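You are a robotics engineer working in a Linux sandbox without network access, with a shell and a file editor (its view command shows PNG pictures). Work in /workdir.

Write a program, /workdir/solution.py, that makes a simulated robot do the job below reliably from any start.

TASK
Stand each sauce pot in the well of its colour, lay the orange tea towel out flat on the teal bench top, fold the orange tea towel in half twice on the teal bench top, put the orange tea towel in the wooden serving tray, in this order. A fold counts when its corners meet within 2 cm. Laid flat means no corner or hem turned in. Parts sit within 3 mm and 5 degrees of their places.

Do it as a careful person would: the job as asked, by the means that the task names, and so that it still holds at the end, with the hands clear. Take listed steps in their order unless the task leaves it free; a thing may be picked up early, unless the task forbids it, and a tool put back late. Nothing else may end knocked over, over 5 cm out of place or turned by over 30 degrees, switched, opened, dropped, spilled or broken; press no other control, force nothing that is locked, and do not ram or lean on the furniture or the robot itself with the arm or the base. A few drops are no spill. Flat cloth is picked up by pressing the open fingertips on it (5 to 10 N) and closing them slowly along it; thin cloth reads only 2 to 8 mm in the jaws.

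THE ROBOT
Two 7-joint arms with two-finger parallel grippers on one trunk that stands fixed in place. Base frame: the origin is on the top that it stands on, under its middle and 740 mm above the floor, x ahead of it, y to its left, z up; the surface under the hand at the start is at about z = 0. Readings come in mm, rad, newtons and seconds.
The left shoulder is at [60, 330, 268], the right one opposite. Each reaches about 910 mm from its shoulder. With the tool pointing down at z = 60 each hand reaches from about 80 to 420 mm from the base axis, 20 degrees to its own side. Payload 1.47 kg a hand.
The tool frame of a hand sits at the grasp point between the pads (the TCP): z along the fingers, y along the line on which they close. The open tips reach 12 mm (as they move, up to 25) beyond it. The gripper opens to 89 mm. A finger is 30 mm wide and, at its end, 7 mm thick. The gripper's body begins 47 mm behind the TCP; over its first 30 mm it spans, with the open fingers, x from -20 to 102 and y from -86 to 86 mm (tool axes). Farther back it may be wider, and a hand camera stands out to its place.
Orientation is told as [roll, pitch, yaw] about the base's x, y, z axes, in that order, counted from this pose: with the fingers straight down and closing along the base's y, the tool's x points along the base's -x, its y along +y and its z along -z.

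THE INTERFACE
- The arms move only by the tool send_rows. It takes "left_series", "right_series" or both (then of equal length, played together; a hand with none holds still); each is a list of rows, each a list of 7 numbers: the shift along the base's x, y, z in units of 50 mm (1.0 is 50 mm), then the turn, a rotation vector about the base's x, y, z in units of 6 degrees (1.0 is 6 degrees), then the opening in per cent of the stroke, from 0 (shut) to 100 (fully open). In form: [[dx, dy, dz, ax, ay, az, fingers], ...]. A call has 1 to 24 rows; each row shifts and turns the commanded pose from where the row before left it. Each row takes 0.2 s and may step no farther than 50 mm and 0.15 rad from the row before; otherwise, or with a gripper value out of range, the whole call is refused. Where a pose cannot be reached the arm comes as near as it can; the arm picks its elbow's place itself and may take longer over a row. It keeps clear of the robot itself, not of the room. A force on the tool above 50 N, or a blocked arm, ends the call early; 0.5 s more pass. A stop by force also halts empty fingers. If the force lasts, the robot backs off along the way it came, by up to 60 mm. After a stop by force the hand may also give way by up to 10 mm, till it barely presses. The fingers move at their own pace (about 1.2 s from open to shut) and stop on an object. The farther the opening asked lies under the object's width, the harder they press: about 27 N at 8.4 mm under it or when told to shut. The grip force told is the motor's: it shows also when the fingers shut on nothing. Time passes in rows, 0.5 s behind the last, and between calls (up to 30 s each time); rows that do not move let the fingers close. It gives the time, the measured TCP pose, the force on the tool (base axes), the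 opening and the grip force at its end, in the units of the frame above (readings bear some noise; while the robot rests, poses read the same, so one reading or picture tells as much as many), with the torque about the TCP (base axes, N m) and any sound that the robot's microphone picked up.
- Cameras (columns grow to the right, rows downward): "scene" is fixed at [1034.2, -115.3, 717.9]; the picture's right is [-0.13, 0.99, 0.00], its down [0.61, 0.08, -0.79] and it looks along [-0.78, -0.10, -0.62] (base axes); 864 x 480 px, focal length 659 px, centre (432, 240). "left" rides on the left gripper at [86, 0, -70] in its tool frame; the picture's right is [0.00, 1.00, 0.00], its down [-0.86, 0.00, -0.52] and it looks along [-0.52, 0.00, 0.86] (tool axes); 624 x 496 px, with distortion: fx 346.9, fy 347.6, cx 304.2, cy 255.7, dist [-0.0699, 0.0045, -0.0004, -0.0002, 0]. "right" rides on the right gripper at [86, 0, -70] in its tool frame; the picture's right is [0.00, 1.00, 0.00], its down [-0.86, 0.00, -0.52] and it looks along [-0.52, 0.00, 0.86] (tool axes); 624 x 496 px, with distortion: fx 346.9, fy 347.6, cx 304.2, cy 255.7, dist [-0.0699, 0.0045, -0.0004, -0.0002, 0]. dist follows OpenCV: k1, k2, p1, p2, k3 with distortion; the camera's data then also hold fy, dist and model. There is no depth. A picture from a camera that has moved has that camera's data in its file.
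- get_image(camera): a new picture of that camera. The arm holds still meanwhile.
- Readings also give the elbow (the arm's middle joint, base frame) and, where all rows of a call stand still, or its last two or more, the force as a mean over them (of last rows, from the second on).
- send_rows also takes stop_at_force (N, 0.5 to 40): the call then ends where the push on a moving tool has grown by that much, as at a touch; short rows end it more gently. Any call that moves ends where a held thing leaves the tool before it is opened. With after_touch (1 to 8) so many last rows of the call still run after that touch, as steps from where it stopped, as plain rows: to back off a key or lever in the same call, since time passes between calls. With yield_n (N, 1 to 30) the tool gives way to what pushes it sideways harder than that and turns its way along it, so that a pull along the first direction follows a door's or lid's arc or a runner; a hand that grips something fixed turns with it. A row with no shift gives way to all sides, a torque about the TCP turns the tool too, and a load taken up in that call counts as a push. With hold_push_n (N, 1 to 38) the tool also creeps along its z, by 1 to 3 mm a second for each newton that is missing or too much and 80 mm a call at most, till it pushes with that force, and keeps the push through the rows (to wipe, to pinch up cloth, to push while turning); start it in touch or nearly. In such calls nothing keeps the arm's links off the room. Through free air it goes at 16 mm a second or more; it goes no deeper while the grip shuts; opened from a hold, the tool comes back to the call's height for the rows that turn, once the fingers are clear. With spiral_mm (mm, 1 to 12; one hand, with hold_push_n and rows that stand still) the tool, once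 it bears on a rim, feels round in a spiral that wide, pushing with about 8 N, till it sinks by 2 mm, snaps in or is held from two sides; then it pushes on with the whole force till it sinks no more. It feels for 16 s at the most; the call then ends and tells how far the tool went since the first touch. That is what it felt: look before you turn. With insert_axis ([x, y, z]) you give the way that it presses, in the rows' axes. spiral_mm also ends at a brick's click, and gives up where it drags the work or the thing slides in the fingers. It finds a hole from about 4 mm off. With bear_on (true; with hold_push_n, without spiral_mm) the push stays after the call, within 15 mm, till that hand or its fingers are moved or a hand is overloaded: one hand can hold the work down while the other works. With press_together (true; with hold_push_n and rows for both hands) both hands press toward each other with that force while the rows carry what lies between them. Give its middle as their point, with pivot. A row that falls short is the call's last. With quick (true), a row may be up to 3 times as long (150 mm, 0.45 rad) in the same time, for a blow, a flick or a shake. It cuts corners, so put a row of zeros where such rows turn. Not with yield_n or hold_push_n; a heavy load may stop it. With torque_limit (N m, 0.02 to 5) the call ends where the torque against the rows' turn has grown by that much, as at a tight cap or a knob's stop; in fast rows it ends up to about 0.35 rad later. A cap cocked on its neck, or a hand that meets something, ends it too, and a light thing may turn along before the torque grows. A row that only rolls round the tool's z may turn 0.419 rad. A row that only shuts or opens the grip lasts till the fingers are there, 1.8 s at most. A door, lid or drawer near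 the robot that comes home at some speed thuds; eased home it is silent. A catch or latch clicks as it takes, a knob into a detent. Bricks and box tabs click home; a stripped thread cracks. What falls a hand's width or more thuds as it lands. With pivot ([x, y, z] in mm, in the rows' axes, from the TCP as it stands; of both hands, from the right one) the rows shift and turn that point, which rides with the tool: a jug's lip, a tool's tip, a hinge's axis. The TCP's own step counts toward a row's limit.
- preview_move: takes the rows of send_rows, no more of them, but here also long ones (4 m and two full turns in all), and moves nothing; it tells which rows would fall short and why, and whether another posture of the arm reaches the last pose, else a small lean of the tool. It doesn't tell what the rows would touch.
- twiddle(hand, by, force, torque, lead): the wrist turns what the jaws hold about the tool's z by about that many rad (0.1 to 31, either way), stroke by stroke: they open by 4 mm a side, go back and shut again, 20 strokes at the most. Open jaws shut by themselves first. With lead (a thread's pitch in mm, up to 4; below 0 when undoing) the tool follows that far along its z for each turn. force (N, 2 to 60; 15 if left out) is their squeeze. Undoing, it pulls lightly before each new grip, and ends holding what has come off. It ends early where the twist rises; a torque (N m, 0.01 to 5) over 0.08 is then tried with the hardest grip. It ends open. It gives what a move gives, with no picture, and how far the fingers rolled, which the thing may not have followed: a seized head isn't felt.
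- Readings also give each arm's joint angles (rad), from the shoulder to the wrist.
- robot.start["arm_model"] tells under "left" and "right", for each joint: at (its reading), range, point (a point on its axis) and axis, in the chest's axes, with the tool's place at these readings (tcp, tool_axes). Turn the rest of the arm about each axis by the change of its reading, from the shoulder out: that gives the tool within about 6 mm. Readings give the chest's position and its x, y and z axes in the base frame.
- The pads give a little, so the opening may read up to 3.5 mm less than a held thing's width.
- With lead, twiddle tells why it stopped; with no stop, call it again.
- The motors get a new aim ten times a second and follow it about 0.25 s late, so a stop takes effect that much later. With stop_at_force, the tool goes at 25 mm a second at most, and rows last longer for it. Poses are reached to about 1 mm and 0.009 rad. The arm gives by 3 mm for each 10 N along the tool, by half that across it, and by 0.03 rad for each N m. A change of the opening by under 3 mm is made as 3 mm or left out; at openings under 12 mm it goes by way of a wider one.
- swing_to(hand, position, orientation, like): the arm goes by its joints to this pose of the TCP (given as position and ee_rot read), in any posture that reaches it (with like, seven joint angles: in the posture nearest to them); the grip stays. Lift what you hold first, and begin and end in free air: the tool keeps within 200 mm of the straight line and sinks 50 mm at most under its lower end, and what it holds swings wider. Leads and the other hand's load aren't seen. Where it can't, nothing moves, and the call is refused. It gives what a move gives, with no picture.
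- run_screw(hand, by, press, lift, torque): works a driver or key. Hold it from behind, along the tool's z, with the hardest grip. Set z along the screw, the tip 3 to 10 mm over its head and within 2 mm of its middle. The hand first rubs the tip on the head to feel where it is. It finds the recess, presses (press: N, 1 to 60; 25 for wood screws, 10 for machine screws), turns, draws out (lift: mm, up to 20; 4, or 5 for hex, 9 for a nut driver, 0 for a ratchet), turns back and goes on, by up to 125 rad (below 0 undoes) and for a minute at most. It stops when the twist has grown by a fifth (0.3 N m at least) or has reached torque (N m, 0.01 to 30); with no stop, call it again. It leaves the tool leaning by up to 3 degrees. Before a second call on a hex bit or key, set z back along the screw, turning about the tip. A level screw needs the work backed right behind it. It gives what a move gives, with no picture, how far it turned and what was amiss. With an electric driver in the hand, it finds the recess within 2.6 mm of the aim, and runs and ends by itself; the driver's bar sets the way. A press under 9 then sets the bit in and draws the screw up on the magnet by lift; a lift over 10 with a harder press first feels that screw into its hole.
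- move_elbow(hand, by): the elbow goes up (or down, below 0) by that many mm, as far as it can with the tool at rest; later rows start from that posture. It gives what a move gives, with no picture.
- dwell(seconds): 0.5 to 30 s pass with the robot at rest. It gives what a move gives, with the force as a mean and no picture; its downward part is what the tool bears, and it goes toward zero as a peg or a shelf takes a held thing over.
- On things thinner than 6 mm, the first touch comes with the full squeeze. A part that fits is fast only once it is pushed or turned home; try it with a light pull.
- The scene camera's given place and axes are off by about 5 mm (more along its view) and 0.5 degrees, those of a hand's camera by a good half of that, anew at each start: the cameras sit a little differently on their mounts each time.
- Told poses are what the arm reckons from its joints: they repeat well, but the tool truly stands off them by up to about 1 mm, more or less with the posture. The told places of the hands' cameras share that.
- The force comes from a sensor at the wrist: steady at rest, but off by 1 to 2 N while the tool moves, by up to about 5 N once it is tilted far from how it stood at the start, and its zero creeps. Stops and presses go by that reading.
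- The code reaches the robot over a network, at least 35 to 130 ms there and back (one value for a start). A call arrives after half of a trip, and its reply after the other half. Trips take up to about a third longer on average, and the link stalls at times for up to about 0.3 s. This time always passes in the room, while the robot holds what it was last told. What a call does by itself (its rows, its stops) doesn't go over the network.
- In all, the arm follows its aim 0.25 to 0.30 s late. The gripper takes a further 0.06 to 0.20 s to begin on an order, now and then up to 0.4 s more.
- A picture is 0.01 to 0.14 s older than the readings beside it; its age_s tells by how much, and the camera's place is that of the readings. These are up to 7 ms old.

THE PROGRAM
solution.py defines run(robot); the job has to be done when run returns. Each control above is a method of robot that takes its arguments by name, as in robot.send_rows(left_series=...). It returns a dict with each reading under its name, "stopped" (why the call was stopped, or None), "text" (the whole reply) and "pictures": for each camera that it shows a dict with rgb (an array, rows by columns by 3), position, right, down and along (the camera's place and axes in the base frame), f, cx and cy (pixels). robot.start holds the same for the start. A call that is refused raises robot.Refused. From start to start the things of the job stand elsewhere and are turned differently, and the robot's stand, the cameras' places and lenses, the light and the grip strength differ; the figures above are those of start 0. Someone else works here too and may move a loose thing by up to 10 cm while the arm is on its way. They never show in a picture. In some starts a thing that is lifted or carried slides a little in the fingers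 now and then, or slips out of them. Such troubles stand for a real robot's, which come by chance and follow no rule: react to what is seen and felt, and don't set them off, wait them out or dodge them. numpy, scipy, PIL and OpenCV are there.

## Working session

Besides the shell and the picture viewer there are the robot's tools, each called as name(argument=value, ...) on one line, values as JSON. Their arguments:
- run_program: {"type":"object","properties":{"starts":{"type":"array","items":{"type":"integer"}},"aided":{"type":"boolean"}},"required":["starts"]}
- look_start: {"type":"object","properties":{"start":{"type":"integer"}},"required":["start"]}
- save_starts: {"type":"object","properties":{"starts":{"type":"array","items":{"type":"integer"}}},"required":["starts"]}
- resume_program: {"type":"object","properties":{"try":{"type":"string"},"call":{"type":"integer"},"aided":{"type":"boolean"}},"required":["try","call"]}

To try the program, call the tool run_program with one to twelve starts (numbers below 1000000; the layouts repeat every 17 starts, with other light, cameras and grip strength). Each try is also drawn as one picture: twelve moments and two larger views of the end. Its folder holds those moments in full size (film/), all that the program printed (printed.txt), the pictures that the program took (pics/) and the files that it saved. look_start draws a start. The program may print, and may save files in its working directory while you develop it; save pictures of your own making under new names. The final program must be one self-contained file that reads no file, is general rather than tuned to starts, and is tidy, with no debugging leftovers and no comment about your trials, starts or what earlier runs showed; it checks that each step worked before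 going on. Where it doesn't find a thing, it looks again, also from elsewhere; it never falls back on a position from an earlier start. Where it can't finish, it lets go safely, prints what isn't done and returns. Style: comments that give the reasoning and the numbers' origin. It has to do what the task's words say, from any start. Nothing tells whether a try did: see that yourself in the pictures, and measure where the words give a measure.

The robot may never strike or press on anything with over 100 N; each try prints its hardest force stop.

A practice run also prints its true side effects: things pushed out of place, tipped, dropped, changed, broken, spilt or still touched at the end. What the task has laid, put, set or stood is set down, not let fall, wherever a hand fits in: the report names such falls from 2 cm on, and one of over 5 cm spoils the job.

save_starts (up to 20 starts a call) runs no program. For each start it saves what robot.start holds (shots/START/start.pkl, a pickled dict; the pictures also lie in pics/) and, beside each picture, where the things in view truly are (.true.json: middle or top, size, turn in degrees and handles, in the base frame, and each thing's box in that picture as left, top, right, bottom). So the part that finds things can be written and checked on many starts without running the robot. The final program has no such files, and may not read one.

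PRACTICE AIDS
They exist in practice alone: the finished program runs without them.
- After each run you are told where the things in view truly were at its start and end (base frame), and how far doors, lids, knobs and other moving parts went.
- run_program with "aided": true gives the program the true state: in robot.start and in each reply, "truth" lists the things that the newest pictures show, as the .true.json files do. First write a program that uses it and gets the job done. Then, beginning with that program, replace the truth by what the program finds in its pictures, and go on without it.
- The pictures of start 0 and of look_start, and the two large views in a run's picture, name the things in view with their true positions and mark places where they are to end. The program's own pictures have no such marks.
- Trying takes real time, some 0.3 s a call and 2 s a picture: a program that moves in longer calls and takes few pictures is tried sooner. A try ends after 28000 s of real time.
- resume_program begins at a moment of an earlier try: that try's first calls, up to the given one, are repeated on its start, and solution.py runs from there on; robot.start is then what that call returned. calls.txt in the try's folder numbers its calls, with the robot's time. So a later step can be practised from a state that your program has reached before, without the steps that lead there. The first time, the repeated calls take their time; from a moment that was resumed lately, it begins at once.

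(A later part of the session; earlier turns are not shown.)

```bash
cd /workdir/dev; cat p3_pots.py
```

```text
# --------------------------------------------------------------- the survey

SURE = 0.8   # pots score 0.85 or more, other patches 0.72 or less


class Survey(Room):
    """Finds the bench and the things on it, and how the hands' cameras are mounted."""

    def __init__(self, robot):
        super().__init__(robot)
        self.well_colours = None
        self.doubted = set()   # the colours of pots that may have toppled

    @property
    def wells(self):
        return dict(zip(self.well_colours, self.tray.wells))

    def stands(self, colour):
        return colour in self.pots and dist(self.pots[colour][0], self.wells[colour]) < 5

    def set_tray(self, tray):
        """The pots that stand in their wells go where the tray goes."""
        standing = [c for c in COLOURS if self.well_colours and self.stands(c)]
        self.tray = tray
        self.pots.update({c: (self.wells[c], FLOOR_Z) for c in standing})

    def overviews(self, back=False):
        """Pictures of the whole bench from 500 mm up, each hand sweeping its half;
        with `back`, from other places, which show what lies behind the arms' feet."""
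        stations = ([(400, 50, 175, 14), (400, 330, 180, 14), (410, 400, 180, -12), (330, 570, 195, 14)] if not back else
                    [(260, 70, 150, 0), (470, 200, 180, -10), (140, 640, 235, 0)])
        views = []
        self.gap = dict.fromkeys(HANDS, STROKE)
        for pair in zip(stations, stations[::-1]):
            goals = {h: Pose((x, side * y, 430), side * yaw, (lean, 0))
                     for h, side, (x, y, yaw, lean) in zip(HANDS, (1, -1), pair)}
            ways = {h: self.route(h, self.pose(h), goals[h]) for h in HANDS}
            for hand in HANDS:
                self.prepare(hand, ways[hand])
            self.move(ways)
            views += [self.look(h) for h in HANDS]
        return views

    def survey(self):
        """Looks for everything afresh; where something is missing, from other places too."""
        if self.bench is None:
            # The arms may start with the wrist near its stop, so they first swing to a
            # plain posture, the one farther out first so that the other finds room.
            for hand in sorted(HANDS, key=lambda h: -self.pose(h).p[1] * self.shoulder[h][1]):
                self.swing(hand, Pose((400, self.shoulder[hand][1], 430), 180, (14, 0)))
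        else:
            for hand in sorted(HANDS, key=lambda h: self.pose(h).p[1] * self.shoulder[h][1]):
                self.park(hand)
        views, tray = [], None
        for back in (False, True):
            views += self.overviews(back)
            bench = find_bench(views) if self.bench is None else self.bench
            tray = None if bench is None else find_tray(views, bench)
            if tray is None:
                continue
            # This search is good to 8 mm; a closer measure within that still holds.
            if self.tray is None or np.abs(tray.footprint - self.tray.footprint).max() > 12:
                self.set_tray(tray)
            self.bench = bench
            self.heap = find_heap(views, bench, self.tray)
            self.note_pots(views)
            if self.heap and len(self.pots) == len(COLOURS):
                break
        LOG("survey", self.now["time"], self.bench, tray and (tray.middle, tray.yaw), self.heap, list(self.pots.items()))
        if tray is None:
            raise GiveUp("the tray was not found")

    def bench_places(self, step):
        places = Grid(self.bench.min(axis=0), self.bench.max(axis=0), step).xy.reshape(-1, 2)
        return places[depth_in(self.bench, places) > 0]

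    def note_pots(self, views):
        places = self.bench_places(4.0)
        in_tray = depth_in(self.tray.footprint, places) > 0
        for colour in COLOURS:
            if self.well_colours and self.stands(colour):
                continue
            self.pots.pop(colour, None)
            for region, foot in ((places[~in_tray], 0.0), (places[in_tray], FLOOR_Z)):
                found = [f for f in (find_pot(v, colour, region, foot) for v in views) if f[0] > SURE]
                if found and colour not in self.pots:
                    best = max(found, key=lambda f: f[0])[1]
                    self.pots[colour] = np.median([p for _, p in found if dist(p, best) < 20], axis=0), foot
            if self.well_colours and colour not in self.pots:
                grid = Grid(self.bench.min(axis=0), self.bench.max(axis=0), 4.0)
                patch = ndimage.uniform_filter(grid.share(views, colour, POT_RADIUS) * self.only_pot(colour, grid.xy), 7)
                if patch.max() > 0.25:
                    self.note_pot(colour, grid.place(np.unravel_index(patch.argmax(), patch.shape)))
                    self.doubted.add(colour)

    def note_pot(self, colour, place):
        self.pots[colour] = place, FLOOR_Z * (depth_in(self.tray.footprint, place) > 0)

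    def only_pot(self, colour, places):
        """Where this colour can only be its pot's: off its well, the other pots' labels and
        the robot's white feet."""
        posts = self.posts((colour, "towel"))
        posts = np.r_[posts[posts[:, 3] == 0, :3], [(*self.wells[colour], RIM_RADIUS + 2)]]
        aside = np.linalg.norm(places[..., None, :] - posts[:, :2], axis=-1) - posts[:, 2]
        return (aside.min(axis=-1) > 4) & (depth_in(self.bench, places) > 0)

    def shape_in(self, view, colour):
        return view and pot_shape(view, colour, *self.pots[colour], lambda places: self.only_pot(colour, places))

    def inspect(self, colour):
        """Looks straight down on a pot till two looks agree, since it may still be rolling.
        Returns the direction of its lid if it lies, else None."""
        for hand in sorted(HANDS, key=lambda h: abs(dist(self.pots[colour][0], self.shoulder[h][:2]) - 330)):
            for _ in range(4):
                old = self.pots[colour][0]
                shape = self.shape_in(self.look_at(hand, at(old, POT_RADIUS), 220, leans=(-18, 0, -40, 20)), colour)
                LOG("inspect", colour, hand, old, shape, TRUE(self, colour), self.now["time"])
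                if not shape:
                    break
                self.note_pot(colour, shape[0])
                if dist(shape[0], old) < 3:
                    return shape[1]
        return None

    def sightings(self, hand, target, find):
        """What `find` makes of up to three close pictures, the hand turned three ways."""
        sides = [(-80, -55, -110), (0, 25, -25), (80, 55, 110)]
        if self.twist(hand, self.pose(hand)) > 0:
            sides.reverse()
        views = (self.look_at(hand, target, 235, twists) for twists in sides)
        found = [(view, find(view)) for view in views if view is not None]
        return [(view, places) for view, places in found if places is not None]

    def calibrate_on_wells(self, hand):
        """Finds this hand's camera mount, and with it the wells to half a millimetre."""
        def rims(view):
            places, scores = find_rims(view, self.tray)
            return places if scores.min() > 0.05 else None

        seen = self.sightings(hand, at(self.tray.wells.mean(axis=0), RIM_Z), rims)
        if len(seen) < 2:
            return False
        mount, x, misfit = fit_mount(seen, RIM_Z, lambda x: Tray(x[:2], x[2]).wells,
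                                     np.r_[self.tray.middle, self.tray.yaw])
        LOG("mount wells", hand, len(seen), mount, misfit)
        if misfit > 1.5:
            return False
        self.mount[hand], self.tray = mount, Tray(x[:2], x[2])
        votes = sum(rim_votes(*sighting) for sighting in seen)
        self.well_colours = [COLOURS[k] for k in optimize.linear_sum_assignment(-votes)[1]]
        return True

    def calibrate_on_pot(self, hand, colour):
        old, foot = self.pots[colour]

        def lid(view):
            score, place = find_pot(view, colour, square(old, 20), foot)
            return place[None] if score > SURE else None

        seen = self.sightings(hand, at(old, foot + POT_HEIGHT), lid)
        if len(seen) < 2:
            return False
        mount, place, misfit = fit_mount(seen, foot + POT_HEIGHT, lambda x: x[None], old)
        LOG("mount pot", hand, len(seen), mount, misfit)
        if misfit > 1.5:
            return False
        self.mount[hand], self.pots[colour] = mount, (place, foot)
        return True

    def calibrate(self):
        """The wells are the best marks; a hand that is too far from them uses a pot."""
        first = self.nearer_hand(self.tray.wells.mean(axis=0))
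        for _ in range(3):
            if self.calibrate_on_wells(first):
                break
            self.survey()
        else:
            raise GiveUp("the wells were not found")
        hand = other(first)
        foot = self.shoulder[hand][:2]
        if dist(self.tray.wells.mean(axis=0), foot) > 620 or not self.calibrate_on_wells(hand):
            handy = sorted(self.pots, key=lambda c: abs(dist(self.pots[c][0], foot) - 380))
            any(self.calibrate_on_pot(hand, colour) for colour in handy[:2])


# ------------------------------------------------------------------ the pots

POT_GAP, RELEASE_GAP = 56.0, 45.0   # 10 mm a side to take a pot, 5 mm to let it go
GRASP_Z = 46.0                      # the pads' middle over the pot's foot: above the tray's wall


def pot_pose(place, foot, yaw, lean):
    """The hand round a pot; the pads' middle lies 10 mm beyond the TCP. The hand leans
    only about the line on which it closes, so the pads stay upright."""
    pose = Pose(np.zeros(3), yaw, (lean, 0))
    return pose.to(at(place, foot + GRASP_Z) - 10 * pose.axes[:, 2])


def lying_pose(place, foot, lid, turn, lean):
    """The hand round a lying pot, turned so far from its lid's direction: across it at the
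    same spot as on a standing one, or over its ends. With the pads' middle 23 mm up,
    the tips' corners stay 3 mm off the bench."""
    pose = Pose(np.zeros(3), lid + turn, (lean, 0))
    along = 0.0 if turn % 180 else GRASP_Z - POT_HEIGHT / 2
    return pose.to(at(place + along * direction(lid), foot + 23) - 10 * pose.axes[:, 2])


def pot_points(lean):
    """The foot of a held pot, in the tool frame."""
    pose = pot_pose(np.zeros(2), 0.0, 0.0, lean)
    return (at(POT_RADIUS * direction(np.arange(0.0, 360.0, 45.0)), 0.0) - pose.p) @ pose.axes


class PotJob(Survey):
    """Stands the pots in their wells."""

    def __init__(self, robot):
        super().__init__(robot)
        self.failed = set()   # (colour, hand, lean) with which the arm did not get through

    def strain(self, hand, colour, pose, gap):
        """The cost of having the hand round the pot in this pose; infinite if it cannot be."""
        above = self.approach(pose)
        if not (self.in_reach(hand, pose) and self.in_reach(hand, above)):
            return np.inf
        room = min(self.clearance(p, gap, (colour, "towel")) for p in (pose, pose.toward(above, 0.5), above))
        # The robot lets a hand near the other arm's foot or behind the mast only in some postures.
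        cramped = (max(0.0, 200 - dist(pose.p[:2], self.shoulder[other(hand)][:2]))
                   + max(0.0, 130 - pose.p[0]) * (pose.p[1] * self.shoulder[hand][1] < 0)) / 12
        return abs(self.twist(hand, pose)) / 60 + 25 / min(room, 25) + cramped if room > 3 else np.inf

    def holds(self, hand, colour, place, foot, lean, gap):
        """The best ways, with their costs, to have the hand round the pot standing at this place."""
        poses = [pot_pose(place, foot, self.bearing(hand, place) + 180 + twist, lean) for twist in range(-150, 151, 10)]
        options = sorted(((self.strain(hand, colour, pose, gap), pose) for pose in poses), key=lambda o: o[0])
        return [option for option in options[:8:3] if option[0] < np.inf]

    @staticmethod
    def approach(pose):
        return pose.moved(-75 * pose.axes[:, 2])

    def plan(self, colour, place, foot):
        """Finds a hand and its poses to take the pot from where it stands to the place."""
        plans = []
        for hand, lean in itertools.product(HANDS, (0, 15, -15, 30, -30, 42, -42)):
            takes = self.holds(hand, colour, *self.pots[colour], lean, POT_GAP)
            sets = self.holds(hand, colour, place, foot, lean, RELEASE_GAP) if takes else []
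            cost = abs(lean) / 8 + 10 * ((colour, hand, lean) in self.failed)
            plans += [(cost + a + b + max(self.stretch(hand, p) for p in (take, put)) / 300, hand, take, put)
                      for a, take in takes for b, put in sets]
        for _, hand, take, put in sorted(plans, key=lambda p: p[0])[:40]:
            if (self.clear_route(hand, self.pose(hand), self.approach(take), POT_GAP, self.load[hand])
                    and self.clear_route(hand, take.moved(25 * UP), put.moved(30 * UP), 35,
                                         pot_points(take.lean[0]), (colour,))):
                return hand, take, put
        return None

    def free_spots(self, colour, hand):
        """Some spots for a pot, on its way to its well, where this hand has room all round."""
        start, well = self.pots[colour][0], self.wells[colour]
        spots = [p for p in self.bench_places(30.0)
                 if 270 < dist(p, self.shoulder[hand][:2]) < 540 and dist(p, start) > 60 and p[0] > 170
                 and depth_in(self.bench, p) > 70 and self.room_at(at(p, 10)[None], (colour,)) > 55]
        return sorted(spots, key=lambda p: dist(p, start) + 0.5 * dist(p, well))[:80:8]

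    def relay_plan(self, colour):
        """Where no one grip serves both ends, the pot first goes to a free spot from which
        the hand nearer the well can take it with any lean."""
        for spot in self.free_spots(colour, self.nearer_hand(self.wells[colour])):
            plan = self.plan(colour, spot, 0.0)
            if plan:
                return plan
        raise GiveUp("no way was found to reach the %s pot" % colour)

    def raising_plan(self, colour, lid):
        """A lying pot is taken with the fingers leaning toward its foot, and a quarter turn
        about the line on which they close stands it up. The camera allows 42 degrees of
        lean its way and the box on the hand's back 65. Where there is no room for such a
        grip, the pot is first laid on a free spot, its lid toward the shoulder."""
        raising = [(0, -50, 40), (180, 25, -65), (180, 34, -56)]
        shifting = [(turn, lean, None) for lean in (0, -15, 15, -30, 30) for turn in (0, 180, 90, 270)]
        hands = sorted(HANDS, key=lambda h: dist(self.pots[colour][0], self.shoulder[h][:2]))
        for (turn, lean, raised), hand in itertools.product(raising + shifting, hands):
            take, gap = lying_pose(*self.pots[colour], lid, turn, lean), 80.0 if turn % 180 else POT_GAP
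            if (colour, hand, lean) in self.failed or self.strain(hand, colour, take, gap) > 12:
                continue
            for spot in self.free_spots(colour, hand):
                if raised:
                    puts = self.holds(hand, colour, spot, 0.0, raised, RELEASE_GAP)
                else:
                    poses = [lying_pose(spot, 0.0, self.bearing(hand, spot) + 180 + k, turn, lean) for k in (0, 45, -45)]
                    puts = [(self.strain(hand, colour, pose, gap), pose) for pose in poses]
                for cost, put in puts:
                    if cost < 4 and self.clearance(put, gap) > 10:
                        return hand, take, put, gap
        raise GiveUp("no way was found to stand the %s pot up" % colour)

    def has_pot(self, hand):
        """Gripped across or by its ends; the pads give a little."""
        return self.gap[hand] == 0 and min(abs(self.opening(hand) + 1 - w) for w in (2 * POT_RADIUS, POT_HEIGHT)) < 4.5

    def fail(self, colour, hand, pose):
        self.failed.add((colour, hand, pose.lean[0]))
        self.doubted.add(colour)

    def hover(self, colour, hand, take, gap):
        """Takes the open hand to just before the pot. Returns a picture from there, since
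        the pot may have been moved meanwhile, or None."""
        self.park(other(hand))
        self.gap[hand] = gap
        if self.travel(hand, self.approach(take)):
            return self.look(hand)
        self.fail(colour, hand, take)
        self.park(hand)
        return None

    def grasp(self, colour, hand, take, **options):
        """Grips the pot from there and lifts it a little; tells whether the hand has it."""
        gap, way = self.gap[hand], [take.moved(-45 * take.axes[:, 2]), take]
        del self.pots[colour]
        self.prepare(hand, way + [take.moved(75 * UP)])
        if self.reaches({hand: way}) and not self.move({hand: way}, 25.0, **options):
            self.settle(hand, take)
            self.grip({hand: 0.0})
            if self.has_pot(hand):
                self.move({hand: take.moved(25 * UP)}, 25.0)
                return True
        self.fail(colour, hand, take)
        self.let_go(hand, gap)
        return False

    def take_pot(self, colour, hand, take):
        """Returns the pose in which the standing pot was gripped, or None."""
        view = self.hover(colour, hand, take, POT_GAP)
        if view is None:
            return None
        old, foot = self.pots[colour]
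        # Before an arm's white foot, only the sides of the white pot stand out.
        for span, enough in ((130, SURE), (8, 0.25)):
            score, place = find_pot(view, colour, square(old, span), foot)
            LOG("take", colour, hand, score, place, old, TRUE(self, colour))
            if score > enough:
                break
        else:
            self.fail(colour, hand, take)
            del self.pots[colour]
            return None
        self.pots[colour] = place, foot
        take = pot_pose(place, foot, take.yaw, take.lean[0])
        if dist(place, old) > 15:
            self.doubted.add(colour)
        elif self.grasp(colour, hand, take):
            self.load[hand] = pot_points(take.lean[0])
            return take
        return None

    def raise_pot(self, colour, lid):
        hand, take, put, gap = self.raising_plan(colour, lid)
        LOG("raise", colour, hand, take.p, take.yaw, take.lean[0], put.p, put.yaw, put.lean[0], gap, self.now["time"])
        view = self.hover(colour, hand, take, gap)
        shape = self.shape_in(view, colour)
        if view is None or shape and dist(shape[0], self.pots[colour][0]) > 8:
            return
        if self.grasp(colour, hand, take, stop_at_force=15.0):
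            self.move({hand: take.moved(70 * UP)}, 25.0)
            self.load[hand] = pot_points(put.lean[0]) if put.lean[0] != take.lean[0] else self.load[hand]
            if self.set_down(colour, hand, put, gap):
                self.failed.clear()
            else:
                self.give_back(colour, hand, take, gap)

    def let_go(self, hand, gap=RELEASE_GAP):
        self.grip({hand: gap})
        self.load[hand] = np.zeros((0, 3))
        self.move({hand: self.approach(self.pose(hand))}, 30.0)

    def carry(self, hand, goal):
        return self.travel(hand, goal, 35.0) and self.has_pot(hand)

    def lower(self, hand, goal):
        """Lowers the held pot till it bears; tells how far above the goal the hand is then.
        Brushing a well's wall stays under 10 N."""
        self.move({hand: goal.moved(-1.5 * UP)}, 5.0, stop_at_force=10.0)
        LOG("lowered", self.pose(hand).p - goal.p, self.force(hand), bool(self.now["stopped"]))
        return self.pose(hand).p[2] - goal.p[2]

    def set_down(self, colour, hand, put, gap=RELEASE_GAP):
        """Sets the held pot on the bench or on the tray's floor and lets it go; tells
        whether it got there."""
        if not self.carry(hand, put.moved(20 * UP)):
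            return False
        self.lower(hand, put)
        self.note_pot(colour, (put.p + 10 * put.axes[:, 2])[:2])
        self.let_go(hand, gap)
        return True

    def give_back(self, colour, hand, origin, gap=RELEASE_GAP):
        """After a carry that failed: the way was blocked, the tray has moved or the pot has
        slipped out. If the hand still has it, it goes back to where it was taken."""
        self.fail(colour, hand, origin)
        if not (self.has_pot(hand) and self.set_down(colour, hand, origin, gap)):
            if self.has_pot(hand):
                raise GiveUp("the arm is held up with the %s pot" % colour)
            self.let_go(hand)
        self.survey()

    def sight_well(self, colour, hand, put):
        """Holds the pot so that the camera sees the well just past it, 12 degrees off the
        fingers' direction. Returns the well's place and how far the pot has slid, or None."""
        well = self.wells[colour]
        hovers = []
        for turn, depth, aside in itertools.product((0, 45, -45, 90, -90), (190.0, 225.0, 260.0), (0.21, 0.1)):
            hover = Pose(put.p, put.yaw + turn, put.lean)
            hover = hover.to(at(well, RIM_Z) - hover.axes @ (86 - aside * depth, 0, depth - 70))
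            if hover.p[2] > 138 and self.in_reach(hand, hover):
                hovers.append(hover)
        for hover in hovers[:10:3]:
            if self.carry(hand, hover):
                break
            if not self.has_pot(hand):
                return None
        else:
            LOG("no hover")
            return (well, 0.0) if self.carry(hand, put.moved(70 * UP)) else None
        view, pose = self.look(hand), self.pose(hand)
        rim, score = climb(lambda p: rim_score(view, p), well, 9.0)
        pads = pose.p + 10 * pose.axes[:, 2]
        drop = pot_drop(view, pads[:2], pads[2] - GRASP_Z)
        LOG("rim", colour, rim - well, score, rim_votes(view, rim[None])[0], "drop", drop, pads - (0, 0, 16), TRUE(self, colour))
        if score < 0.05 or COLOURS[rim_votes(view, rim[None]).argmax()] != colour:
            return None
        self.set_tray(Tray(self.tray.middle + rim - well, self.tray.yaw))
        return rim, drop

    def insert(self, colour, hand, put):
        """Takes the held pot into its well; tells whether it stands there."""
        for _ in range(3):
            sighted = self.sight_well(colour, hand, put)
            if sighted is None:
                return False
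            well, drop = sighted
            goal = pot_pose(well, FLOOR_Z, put.yaw, put.lean[0])
            over = goal.moved((24 + drop) * UP)
            way = [goal.moved((70 + drop) * UP), over]
            self.prepare(hand, way + [goal, self.approach(goal)])
            if not self.reaches({hand: way + [goal]}) or self.move({hand: way}, 25.0):
                return False
            self.settle(hand, over)
            # The well is 18 mm deep, so a pot that bears within 8 mm of the floor is in it.
            # One that has slid down in the fingers bears sooner: there the wall is felt for.
            seated = self.lower(hand, goal) <= 8
            if not seated and self.has_pot(hand):
                self.send({hand: [[0.0] * 7] * 4}, hold_push_n=8.0, spiral_mm=5.0, insert_axis=[0, 0, -1])
                high = self.pose(hand).p[2] - goal.p[2]
                seated = high <= 8 or high - drop <= 8 and "two sides" in self.now["text"]
                LOG("spiral", high, self.now["text"][:200])
            if seated and self.has_pot(hand):
                self.let_go(hand)
                self.pots[colour] = well, FLOOR_Z
                return True
            self.move({hand: self.pose(hand).moved(70 * UP)}, 25.0)
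        return False

    def move_pot(self, colour):
        """One step toward the well: upright, to a spot from where it can be reached, or into it."""
        lid = self.inspect(colour) if colour in self.doubted else None
        if lid is not None:
            self.raise_pot(colour, lid)
            return
        plan = self.plan(colour, self.wells[colour], FLOOR_Z)
        hand, take, put = plan or self.relay_plan(colour)
        LOG("plan" if plan else "relay", colour, hand, take.p, take.yaw, take.lean[0], put.p, put.yaw, self.now["time"])
        origin = self.take_pot(colour, hand, take)
        if origin and not (self.insert if plan else self.set_down)(colour, hand, put):
            self.give_back(colour, hand, origin)

    def check_pots(self):
        """Whether the four lids show in a row at the wells' pitch, which also tells where the
        tray is now. If they do not, even after a survey, the strays are forgotten."""
        for again in (False, True):
            if again:
                self.survey()
            row_middle = self.tray.wells.mean(axis=0)
            view = self.look_at(self.nearer_hand(row_middle), at(row_middle, FLOOR_Z + POT_HEIGHT), 260 + 40 * again)
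            found = {c: find_pot(view, c, square(well, 22), FLOOR_Z) for c, well in self.wells.items() if view}
            LOG("check", [(score, place is not None and place - self.wells[c]) for c, (score, place) in found.items()])
            places = {c: place for c, (score, place) in found.items() if score > 0.5}
            if len(places) == len(COLOURS):
                tray = tray_from_rims(np.array(list(places.values())))
                if max(map(dist, tray.wells, places.values())) < 4:
                    self.set_tray(tray)
                    return True
        for colour, well in self.wells.items():
            if colour not in places or dist(places[colour], well) > 10:
                del self.pots[colour]
        return False

    def stand_pots(self):
        for _ in range(30):   # eight moves at the most if all goes well
            if all(map(self.stands, COLOURS)) and self.check_pots():
                return
            if len(self.pots) < len(COLOURS):
                self.survey()
            todo = [c for c in self.pots if not self.stands(c)]
            if todo:
                # A pot that may have toppled is in the others' way. A well near an arm's foot
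                # needs a leaning hand, so it is filled while its neighbours are empty.
                self.move_pot(min(todo, key=lambda c: (c not in self.doubted, min(dist(self.wells[c], s[:2]) for s in self.shoulder.values()))))
            elif len(self.pots) < len(COLOURS):
                break
        raise GiveUp("not in their wells: " + ", ".join(c for c in COLOURS if not self.stands(c)))
```

```bash
cd /workdir/dev; cat p0_core.py p2_room.py
```

```text
import itertools
from collections import namedtuple
from functools import cached_property

import cv2
import numpy as np
from scipy import ndimage, optimize, signal
from scipy.spatial.transform import Rotation

HANDS = ("left", "right")
UP = np.array([0.0, 0.0, 1.0])
TOOL_DOWN = np.diag([-1.0, 1.0, -1.0])   # tool axes at roll = pitch = yaw = 0
TEAL = np.array([0.345, 0.51, 0.51])     # the bench's colour in a neutral picture
STROKE = 89.0                            # mm between the fully open fingers


class GiveUp(Exception):
    """A step cannot be finished; the message says what is not done."""


# ----------------------------------------------------------------- geometry

def unit(v):
    return np.asarray(v, float) / max(np.linalg.norm(v), 1e-9)


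def dist(a, b):
    return float(np.linalg.norm(np.subtract(a, b)))


def heading(v):
    return float(np.degrees(np.arctan2(v[1], v[0])))


def direction(degrees):
    return np.stack([np.cos(np.radians(degrees)), np.sin(np.radians(degrees))], axis=-1)


def left_of(v):
    return np.stack([-v[..., 1], v[..., 0]], axis=-1)


def wrap(degrees):
    return (degrees + 180.0) % 360.0 - 180.0


def at(xy, z):
    """Points from their x, y (any further coordinate is dropped) and a height."""
    xy = np.asarray(xy, float)[..., :2]
    return np.concatenate([xy, np.broadcast_to(z, xy.shape[:-1])[..., None]], axis=-1)


def climb(score, start, span):
    """The best point of `score` within `span` of `start`, by ever finer grids."""
    square = np.array(list(itertools.product(range(-6, 7), repeat=2)), float)
    for step in (span / 6, span / 24, span / 96):
        places = start + step * square
        scores = score(places)
        start = places[scores.argmax()]
    return start, float(scores.max())


class Pose:
    """A tool pose: the TCP, the yaw and the lean, in degrees. The camera sits on the
    side opposite to direction(yaw) and looks that way. The lean tells how far the
    fingers point away from straight down: toward direction(yaw), and to its left."""

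    def __init__(self, p, yaw, lean=(0.0, 0.0)):
        self.p, self.yaw, self.lean = np.array(p, float), float(yaw), np.array(lean, float)

    @classmethod
    def leaning(cls, p, yaw, level):
        """The same, with the lean given as a vector in the base's x and y."""
        return cls(p, yaw, (np.dot(level, direction(yaw)), np.dot(level, direction(yaw + 90))))

    @classmethod
    def of(cls, p, axes):
        level = np.degrees(np.arccos(np.clip(-axes[2, 2], -1, 1))) * unit(axes[:2, 2])
        upright = (cls(p, 0.0, level).axes @ TOOL_DOWN).T @ axes
        return cls.leaning(p, heading(-upright[:2, 0]), level)

    @property
    def axes(self):
        tilt = Rotation.from_rotvec([self.lean[1], -self.lean[0], 0.0], degrees=True)
        return (Rotation.from_euler("z", self.yaw, degrees=True) * tilt).as_matrix() @ TOOL_DOWN

    def moved(self, shift):
        return Pose(self.p + shift, self.yaw, self.lean)

    def to(self, p):
        return Pose(p, self.yaw, self.lean)

    def toward(self, other, s):
        return Pose(self.p + s * (other.p - self.p), self.yaw + s * (other.yaw - self.yaw),
                    self.lean + s * (other.lean - self.lean))


class View:
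    """One picture with its camera model."""

    def __init__(self, picture, mount=np.zeros(6)):
        self.picture = picture
        self.rgb = np.ascontiguousarray(picture["rgb"])
        told = np.array([picture[k] for k in ("right", "down", "along")], float).T
        # `mount` is how far the camera truly sits off its told place, in its own axes.
        self.origin = np.array(picture["position"], float) + told @ mount[:3]
        self.axes = told @ Rotation.from_rotvec(mount[3:], degrees=True).as_matrix()
        self.K = np.array([[picture["f"], 0, picture["cx"]],
                           [0, picture.get("fy", picture["f"]), picture["cy"]], [0, 0, 1.0]])
        self.lens = np.array(picture.get("dist", np.zeros(5)), float)

    def project(self, points):
        """Pixels of base-frame points; far outside the picture for those not in front."""
        points = np.asarray(points, float)
        c = (points.reshape(-1, 3) - self.origin) @ self.axes
        x, y = (c[:, :2] / np.maximum(c[:, 2:], 1e-3)).T
        r2 = np.minimum(x * x + y * y, 3.0)   # the lens polynomial holds only in the picture
        k1, k2, p1, p2, k3 = self.lens[:5]
        radial = 1 + r2 * (k1 + r2 * (k2 + r2 * k3))
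        u = x * radial + 2 * p1 * x * y + p2 * (r2 + 2 * x * x)
        v = y * radial + 2 * p2 * x * y + p1 * (r2 + 2 * y * y)
        pixels = np.c_[u, v] * self.K[[0, 1], [0, 1]] + self.K[:2, 2]
        pixels[c[:, 2] < 1] = -1e4
        return np.clip(pixels, -1e4, 1e4).reshape(points.shape[:-1] + (2,))

    def rays(self, pixels):
        flat = cv2.undistortPoints(np.asarray(pixels, float).reshape(-1, 1, 2), self.K, self.lens)
        rays = np.c_[flat.reshape(-1, 2), np.ones(len(flat))] @ self.axes.T
        return rays / np.linalg.norm(rays, axis=1, keepdims=True)

    def on_level(self, pixels, z):
        """x, y where the pixels' rays meet the level plane at height z."""
        rays = self.rays(pixels)
        reach = (z - self.origin[2]) / np.minimum(rays[:, 2:], -1e-3)
        return (self.origin + rays * reach)[:, :2].reshape(np.shape(pixels))

    def sample(self, image, points):
        """The image's values at base-frame points; 0 outside the picture."""
        pixels = self.project(points).astype(np.float32)
        count = pixels.size // 2
        block = np.resize(pixels, (count // 1024 + 1, 1024, 2))   # remap limits a side's length
        values = cv2.remap(np.asarray(image, np.float32), block, None, cv2.INTER_LINEAR)
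        return values.reshape(block.size // 2, -1)[:count].reshape(pixels.shape[:-1] + image.shape[2:])

    @cached_property
    def colour(self):
        """The picture, smoothed and scaled so that the bench has its usual teal:
        that takes out each camera's brightness and colour cast."""
        rgb = cv2.GaussianBlur(self.rgb.astype(np.float32) / 255.0, (0, 0), 0.7)
        h, s, v = cv2.split(cv2.cvtColor(rgb, cv2.COLOR_RGB2HSV))
        bench = (h > 140) & (h < 220) & (s > 0.15) & (v > 0.25)
        if bench.mean() < 0.02:
            return rgb
        return rgb * (TEAL / np.median(rgb[bench], axis=0)).astype(np.float32)

    @cached_property
    def pale(self):
        """Blue over green: mango 0.4, towel 0.53, wood 0.72, the towel's stripes 0.87.
        Unlike the hue, that also holds where a bright picture's red is cut off."""
        return self.colour[..., 2] / np.maximum(self.colour[..., 1], 0.02)

    @cached_property
    def mask(self):
        """Pixels by material. Each limit lies between the hues of the balanced
        materials: chilli 5, towel 24, wood 33, mango 44, mint 109, bench 180."""
        h, s, v = cv2.split(cv2.cvtColor(self.colour, cv2.COLOR_RGB2HSV))
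        dark = (s < 0.2) & (v < 0.36)
        return {"teal": (h > 150) & (h < 210) & (s > 0.14) & (v > 0.16),
                "red": ((h < 13) | (h > 345)) & (s > 0.42) & (v > 0.2),
                "yellow": (h > 38) & (h < 66) & (s > 0.46) & (v > 0.3),
                "green": (h > 90) & (h < 135) & (s > 0.28) & (v > 0.18),
                "white": (s < 0.13) & (v > 0.48),
                "wood": (h > 27) & (h < 38) & (s > 0.33) & (s < 0.56) & (v > 0.2),
                "orange": (h > 13) & (v > 0.2) & ((h < 29) & (s > 0.5) | (h < 41) & (np.abs(self.pale - 0.55) < 0.08)),
                "cloth": (self.colour[..., 0] > self.colour[..., 1] - 0.04) & (v > 0.25) & ~dark,
                "dark": dark}


# ------------------------------------------------------------------- motion

def row(a, b, gap):
    """The row from one pose to another, in the interface's units."""
    turn = Rotation.from_matrix(b.axes @ a.axes.T).as_rotvec(degrees=True)
    return np.r_[(b.p - a.p) / 50.0, turn / 6.0, np.clip(100.0 * gap / STROKE, 0.0, 100.0)].round(6).tolist()


class Chain:
    """One arm's joints, from arm_model. The robot follows rows with the least turn of
    its joints, so that the elbow drifts aside; the same rule here foretells where to."""

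    def __init__(self, model, chest):
        self.points, self.axes = chest + model["point"], np.array(model["axis"])
        self.zero, self.range = np.array(model["at"]), np.array(model["range"])
        self.tcp, self.tool = chest + model["tcp"], np.array(model["tool_axes"]).T

    def state(self, joints):
        """A point on each joint's axis, these axes, the TCP and the tool's axes."""
        turn, shift, points, axes = np.eye(3), np.zeros(3), [], []
        for point, axis, angle in zip(self.points, self.axes, joints - self.zero):
            points.append(turn @ point + shift)
            axes.append(turn @ axis)
            step = cv2.Rodrigues(axis * angle)[0]
            turn, shift = turn @ step, shift + turn @ (point - step @ point)
        return np.array(points), np.array(axes), turn @ self.tcp + shift, turn @ self.tool

    def solve(self, joints, p, tool):
        """The nearest joints for a tool pose close by, and the way in which they can
        turn without moving the tool. 300 mm count as much as a radian."""
        for _ in range(2):
            points, axes, tcp, now = self.state(joints)
            rates = np.c_[np.cross(axes, tcp - points) / 300, axes].T
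            error = np.r_[(p - tcp) / 300, cv2.Rodrigues(tool @ now.T)[0][:, 0]]
            joints = joints + rates.T @ np.linalg.solve(rates @ rates.T + 1e-4 * np.eye(6), error)
        return joints, np.linalg.svd(rates)[2][6]

    def follow(self, joints, poses):
        track = [joints]
        for pose in poses:
            track.append(self.solve(track[-1], pose.p, pose.axes)[0])
        return np.array(track)

    def swivels(self, joints, stray):
        """Other postures with the same tool pose, as far as a swing by the joints takes
        the tool no more than `stray` mm off its place."""
        held = self.state(joints)[2:]
        for sign in (1, -1):
            there, free = self.solve(joints, *held)
            way = sign * free
            for _ in range(6):
                there, free = self.solve(there + 0.25 * way, *held)
                way = free * np.sign(free @ way)
                if dist(self.state((joints + there) / 2)[2], held[0]) > stray:
                    break
                yield there


class Arms:
    """Both arms: keeps the latest readings and turns way points into rows."""

    def __init__(self, robot):
        self.robot, self.now = robot, robot.start
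        model = robot.start["arm_model"]
        chest = np.array(robot.start["chest position"], float)
        self.chain = {h: Chain(model[h], chest) for h in HANDS}
        self.shoulder = {h: self.chain[h].points[0] for h in HANDS}
        # The two arms count their joints about the upright in opposite senses.
        self.sense = {h: np.sign(model[h]["axis"][0][2]) for h in HANDS}
        self.gap = {h: float(robot.start[h + "_opening"]) for h in HANDS}
        self.mount = {camera: np.zeros(6) for camera in HANDS + ("scene",)}

    def note(self, reply):
        self.now = {**self.now, **reply}
        return reply

    def bearing(self, hand, p):
        return heading(np.subtract(p[:2], self.shoulder[hand][:2]))

    def twist(self, hand, pose):
        """The wrist's turn from the middle of its range, where the camera is on the
        side away from the shoulder. The joint ends at 175 degrees either way."""
        return wrap(pose.yaw - self.bearing(hand, pose.p) - 180.0)

    def unwound(self, hand, pose):
        """The pose with its yaw counted from that middle: between two such yaws the wrist
        does not cross its stop."""
        return Pose(pose.p, self.bearing(hand, pose.p) + 180.0 + self.twist(hand, pose), pose.lean)

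    def pose(self, hand):
        """The measured pose, its yaw counted on through the wrist joint's turn."""
        axes = Rotation.from_euler("xyz", self.now[hand + "_ee_rot"]).as_matrix() @ TOOL_DOWN
        pose = Pose.of(self.now[hand + "_position"], axes)
        joint = -self.sense[hand] * np.degrees(self.joints(hand)[6])
        near = self.bearing(hand, pose.p) + 180.0 + joint
        pose.yaw = near + wrap(pose.yaw - near)
        return pose

    def joints(self, hand):
        return np.array(self.now[hand + "_joint angles"], float)

    def opening(self, hand):
        return float(self.now[hand + "_opening"])

    def force(self, hand):
        return np.array(self.now[hand + "_contact_force"], float)

    def wrench(self, hand):
        return np.array([self.now[hand + "_contact_force"], self.now[hand + "_torque"]], float)

    def rows(self, paths, step, row_turn=0.14):
        """Rows through the way points, the hands keeping in time with each other; the
        interface allows 50 mm and 0.15 rad a row."""
        paths = {h: [p] if isinstance(p, Pose) else list(p) for h, p in paths.items()}
        here = {h: self.pose(h) for h in paths}
        series = {h: [] for h in paths}
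        for k in range(max(map(len, paths.values()), default=0)):
            there, count = {}, 1
            for h, path in paths.items():
                goal = there[h] = self.unwound(h, path[min(k, len(path) - 1)])
                turn = np.radians(np.hypot(goal.yaw - here[h].yaw, dist(goal.lean, here[h].lean)))
                count = max(count, int(np.ceil(dist(goal.p, here[h].p) / step)),
                            int(np.ceil(turn / row_turn)))
            for h in paths:
                way = [here[h].toward(there[h], s) for s in np.linspace(0, 1, count + 1)]
                series[h] += [row(a, b, self.gap[h]) for a, b in zip(way, way[1:])]
            here = there
        return series

    def send(self, series, **options):
        """Plays rows, 24 to a call; returns why they were stopped, or None."""
        for k in range(0, max(map(len, series.values()), default=0), 24):
            part = {h + "_series": rows[k:k + 24] for h, rows in series.items()}
            stopped = self.note(self.robot.send_rows(**part, **options))["stopped"]
            if stopped:
                return stopped
        return None

    def move(self, paths, step=48.0, **options):
        return self.send(self.rows(paths, step), **options)

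    def reaches(self, paths):
        """Asks the robot whether it could follow these way points from where it is."""
        series = self.rows(paths, step=400.0, row_turn=1.5)
        try:
            reply = self.robot.preview_move(**{h + "_series": r for h, r in series.items()})
        except self.robot.Refused:
            return False
        return "short" not in reply["text"]

    def off(self, hand, goal):
        """How far the hand is from a pose, in mm; a degree counts as a millimetre."""
        here = self.pose(hand)
        turn = Rotation.from_matrix(goal.axes @ here.axes.T).magnitude()
        return dist(here.p, goal.p) + float(np.degrees(turn))

    def settle(self, hand, goal):
        """A move ends up to 1 mm off its aim; a short step takes most of that out."""
        for _ in range(2):
            if self.off(hand, goal) > 0.6:
                self.move({hand: goal})

    def grip(self, gaps):
        self.gap.update(gaps)
        return self.send({h: [row(self.pose(h), self.pose(h), gap)] for h, gap in gaps.items()})

    def look(self, camera):
        reply = self.note(self.robot.get_image(camera=camera))
        return View(reply["pictures"][camera], self.mount[camera])

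    def swing(self, hand, pose, like=None):
        """Goes by the joints, by default to a plain posture: elbow up, wrist near its
        middle. Tells whether the robot did so."""
        if like is None:
            turn = self.sense[hand] * np.radians([self.bearing(hand, pose.p), -self.twist(hand, pose)])
            like = [turn[0], -0.2, 0.0, 1.9, 0.0, 1.4, turn[1]]
        angles = Rotation.from_matrix(pose.axes @ TOOL_DOWN.T).as_euler("xyz")
        try:
            reply = self.robot.swing_to(hand=hand, position=pose.p.tolist(),
                                        orientation=angles.tolist(), like=[float(a) for a in like])
        except self.robot.Refused:
            return False
        return not self.note(reply)["stopped"]


# ------------------------------------------------- keeping clear of the room

# The fence stands about 205 mm behind the origin. Poses are chosen so that an upright
# elbow stays before the first x; no move is made that takes it past the second.
REAR_PLANNED, REAR_NEVER = -135.0, -180.0


def tip_length(gap):
    """How far the fingertips reach beyond the TCP. The fingers swing on 55 mm links:
    12 mm when open and at most 25, as the interface says."""
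    return np.sqrt(55.0 ** 2 - (35.5 - (STROKE - gap) / 2) ** 2) - 30.0


def elbow_rear(x, sideways):
    """The rearmost x of the elbow's housing, which reaches 60 mm round the joint and
    120 mm along its axis; `sideways` is that axis' x."""
    return x - 60.0 - 60.0 * np.abs(sideways)


def hand_points(gap):
    """Points on the outside of the hand, in its tool frame."""
    tip, half = tip_length(gap), gap / 2
    blocks = [((-15, 0, 15), (half, half + 8), (tip, tip - 20)),       # pads
              ((-15, 15), (half + 20,), (tip - 42,)),                  # finger roots
              ((-20, 20), (half + 42,), (-47, -77)),                   # knuckles
              ((70, 86, 102), (0, 20), (-47, -90)),                    # camera
              ((-38, 38), (0, 55), (-80, -150)),                       # body
              ((-70,), (20,), (-85, -130)),                            # box on its back
              ((-45, 45), (25,), (-200, -260)), ((0,), (50,), (-200, -260))]   # wrist
    points = np.array([p for block in blocks for p in itertools.product(*block)], float)
    return np.r_[points, points * [1, -1, 1]]


class Room(Arms):
    """The arms together with what is known of the bench and the things on it."""

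    def __init__(self, robot):
        super().__init__(robot)
        self.bench, self.tray, self.heap = None, None, []
        self.pots = {}                                        # colour: (place, height of its foot)
        self.load = dict.fromkeys(HANDS, np.zeros((0, 3)))    # a held pot, in the tool frame

    def posts(self, without=()):
        """Upright cylinders to keep off, as rows of x, y, radius, bottom, top."""
        posts = [(0, 0, 52, 0, 60), (20, 0, 40, 55, 112), (-70, 0, 40, 55, 112),
                 (-15, 0, 28, 0, 900)]                        # the mast between the arms
        for x, y, _ in self.shoulder.values():
            posts += [(x, y, 64, 0, 14), (x, y, 48, 0, 200), (x, y, 78, 190, 330)]
        posts += [(*place, POT_RADIUS, 0, foot + POT_HEIGHT)
                  for colour, (place, foot) in self.pots.items() if colour not in without]
        return np.array(posts + ([] if "towel" in without else self.heap), float)

    def room_at(self, points, without=()):
        """The least distance from the points to the posts and the tray."""
        posts, z = self.posts(without), points[:, 2:]
        aside = np.linalg.norm(points[:, None, :2] - posts[:, :2], axis=2) - posts[:, 2]
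        room = np.max([aside, z - posts[:, 4], posts[:, 3] - z], axis=0).min()
        for shape, top in ((self.tray.footprint, RIM_Z), (self.tray.box, WALL_Z)) if self.tray else ():
            room = min(room, np.maximum(-depth_in(shape, points), z[:, 0] - top).min())
        return float(room)

    def clearance(self, pose, gap, without=()):
        return self.room_at(pose.p + hand_points(gap) @ pose.axes.T, without)

    def wrist(self, hand, pose):
        """The wrist joint as seen from the shoulder. It lies 247 mm behind the TCP and
        76 mm to the side, in the upright plane of the arm (arm_model)."""
        along = pose.axes[:, 2]
        flange = pose.p - 247.0 * along - self.shoulder[hand]
        return flange + 76.0 * unit(np.cross(np.cross(UP, flange), along))

    def stretch(self, hand, pose):
        return float(np.linalg.norm(self.wrist(hand, pose)))

    def rear(self, hand, pose):
        """How far back the elbow reaches when it stands over the line from shoulder to
        wrist; the upper arm is 298 mm long and the forearm 351 mm (arm_model)."""
        wrist = self.wrist(hand, pose)
        span, level = np.linalg.norm(wrist), np.linalg.norm(wrist[:2])
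        opened = np.arccos(np.clip((298.0 ** 2 + span ** 2 - 351.0 ** 2) / (2 * 298.0 * span), -1, 1))
        out = 298.0 * np.cos(np.arctan2(wrist[2], level) + opened)
        return elbow_rear(self.shoulder[hand][0] + out * wrist[0] / level, wrist[1] / level)

    def in_reach(self, hand, pose, far=628.0):
        """The arm spans 134 to 648 mm. Folded up, or with its wrist over its own foot, it
        pushes its elbow back toward the fence. The robot keeps a wrist 180 mm from the
        other arm's shoulder."""
        wrist = self.wrist(hand, pose)
        return (160 < np.linalg.norm(wrist) < far and wrist[:2] @ direction(self.bearing(hand, pose.p)) > 60
                and abs(self.twist(hand, pose)) < 155 and self.rear(hand, pose) > REAR_PLANNED
                and dist((pose.p - 200 * pose.axes[:, 2])[:2], self.shoulder[other(hand)][:2]) > 190)

    def route(self, hand, start, goal, z=0.0, near=190.0):
        """Way points on an arc round the hand's own shoulder, at the height z or more:
        a straight line might pass too near the arm's foot."""
        ends = [np.array([dist(p.p[:2], self.shoulder[hand][:2]), self.bearing(hand, p.p),
                          self.twist(hand, p), max(p.p[2], z), *p.lean]) for p in (start, goal)]
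        legs = max(1 if near < 200 else 2, int(np.ceil(abs(ends[1][1] - ends[0][1]) / 28.0)))
        way = []
        for k in range(legs + 1):
            radius, bearing, twist, height, *lean = ends[0] + (ends[1] - ends[0]) * k / legs
            radius = max(radius, near) if 0 < k < legs else radius
            place = self.shoulder[hand][:2] + radius * direction(bearing)
            way.append(Pose(at(place, height), bearing + 180 + twist, lean))
        return way[0 if start.p[2] < z - 3 else 1:] + ([goal] if goal.p[2] < z else [])

    def along(self, hand, start, way):
        """Poses every 30 mm or 15 degrees along the way points."""
        poses = []
        for a, b in zip([start] + way, way):
            a, b = self.unwound(hand, a), self.unwound(hand, b)
            count = int(max(dist(a.p, b.p) / 30, abs(a.yaw - b.yaw) / 15)) + 2
            poses += [a.toward(b, s) for s in np.linspace(0, 1, count)[1:]]
        return poses

    def clear_route(self, hand, start, goal, gap, load, without=()):
        """The lowest route on which the hand, and the tool-frame points of its `load`,
        keep 12 mm off everything, or as much as they have at its ends; else None."""
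        points = np.r_[hand_points(gap), load]

        def room(pose):
            return self.room_at(pose.p + points @ pose.axes.T, without)

        need = min(12.0, room(start) - 1, room(goal) - 1)
        back = min(REAR_PLANNED, self.rear(hand, start), self.rear(hand, goal)) - 12
        for z, near in itertools.product((0.0, 115.0, 150.0, 190.0, 260.0, 330.0), (190.0, 280.0, 380.0)):
            way = self.route(hand, start, goal, z, near)
            if all(room(p) > need and self.rear(hand, p) > back for p in self.along(hand, start, way)):
                return way
        return None

    def foresee(self, hand, joints, poses):
        """For the arm following the poses from these joints: how far back its elbow
        reaches at each, and a cost that is under 1.5 where the elbow stays upright, off
        the fence and every joint off its stop."""
        chain = self.chain[hand]
        track = chain.follow(joints, poses)
        points, axes = (np.array(part) for part in zip(*(chain.state(q)[:2] for q in track)))
        rear = elbow_rear(points[:, 3, 0], axes[:, 3, 0])
        elbow, wrist = (points[:, k, :2] - points[0, 0, :2] for k in (3, 5))
        aside = (elbow * left_of(wrist)).sum(axis=1) / np.linalg.norm(wrist, axis=1)
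        spare = np.minimum(track - chain.range[:, 0], chain.range[:, 1] - track).min(axis=1)
        cost = ((np.maximum(REAR_PLANNED - rear, 0) / 15) ** 2 + (aside / 100) ** 2
                + (track[:, 2] / 1.2) ** 2 + (np.maximum(0.15 - spare, 0) / 0.06) ** 2)
        return rear, float(cost.max())

    def prepare(self, hand, way):
        """Where the hand is in free air, swivels the elbow to the posture from which the
        arm follows the way best. Returns the cost that is left."""
        here = self.pose(hand)
        poses = self.along(hand, here, way)
        body = here.p + np.r_[hand_points(self.gap[hand]), self.load[hand]] @ here.axes.T
        room = min(self.room_at(body), body[:, 2].min(), 50.0)
        for _ in range(3):
            cost = self.foresee(hand, self.joints(hand), poses)[1]
            if cost < 1.5 or room < 20:
                break
            options = [(self.foresee(hand, q, poses)[1], q) for q in self.chain[hand].swivels(self.joints(hand), room / 2)]
            least, like = min(options, key=lambda o: o[0], default=(cost, None))
            if least > cost - 0.6 or not self.swing(hand, here, like):
                break
            LOG("   swivel", hand, cost, least, self.off(hand, here))
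            cost = least
        return cost

    def move(self, paths, step=48.0, **options):
        for hand, path in paths.items():
            poses = self.along(hand, self.pose(hand), [path] if isinstance(path, Pose) else list(path))
            rear = self.foresee(hand, self.joints(hand), poses)[0]
            if rear.min() < min(REAR_NEVER, rear[0] - 3):
                LOG("   FENCE", hand, rear[0], rear.min(), poses[0].p, poses[-1].p)
                return "the elbow would meet the fence"
        return super().move(paths, step, **options)

    def travel(self, hand, goal, step=48.0, without=()):
        """Takes the hand to the goal if there is a way; tells whether it got there. A way
        that no one posture serves is taken leg by leg."""
        if self.off(hand, goal) < 2:
            return True
        way = self.clear_route(hand, self.pose(hand), goal, self.gap[hand], self.load[hand], without)
        if way is None:
            return False
        legs = [way] if self.prepare(hand, way) < 2.5 else [[pose] for pose in way]
        for leg in legs:
            if len(legs) > 1:
                self.prepare(hand, leg)
            if not self.reaches({hand: leg}) or self.move({hand: leg}, step):
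                return False
        return self.off(hand, goal) < 8

    def rest_pose(self, hand):
        """High up on the hand's own side, out of the other hand's way and view."""
        bearing = 48.0 * np.sign(self.shoulder[hand][1])
        return Pose(at(self.shoulder[hand][:2] + 400 * direction(bearing), 380), bearing + 180)

    def park(self, hand):
        goal = self.rest_pose(hand)
        if self.off(hand, goal) > 15 and not self.travel(hand, goal):
            here = self.pose(hand)
            self.move({hand: here.moved(-80 * here.axes[:, 2])})
            self.swing(hand, goal)

    def viewpoint(self, hand, target, distance, twist, lean=0.0):
        """A pose whose camera has the target at that distance, 18 degrees off the
        fingers' direction: in the upper part of the picture, clear of the fingers."""
        pose = Pose(np.zeros(3), self.bearing(hand, target) + 180 + twist, (lean, 0))
        sight = np.array([86.0, 0, -70]) + distance * np.array([-0.31, 0, 0.95])
        return pose.to(target - pose.axes @ sight)

    def look_at(self, hand, target, distance, twists=(0, 50, -50, 100, -100), leans=(0, 20, -20, -40)):
        """A picture of the target from the first viewpoint that the hand can take."""
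        self.park(other(hand))
        self.gap[hand] = STROKE
        for lean, twist in itertools.product(leans, twists):
            pose = self.viewpoint(hand, target, distance, twist, lean)
            if (self.in_reach(hand, pose) and self.clearance(pose, self.gap[hand]) > 10
                    and self.travel(hand, pose)):
                return self.look(hand)
        return None

    def nearer_hand(self, place):
        return min(HANDS, key=lambda h: dist(place[:2], self.shoulder[h][:2]))


def other(hand):
    return HANDS[1 - HANDS.index(hand)]
```

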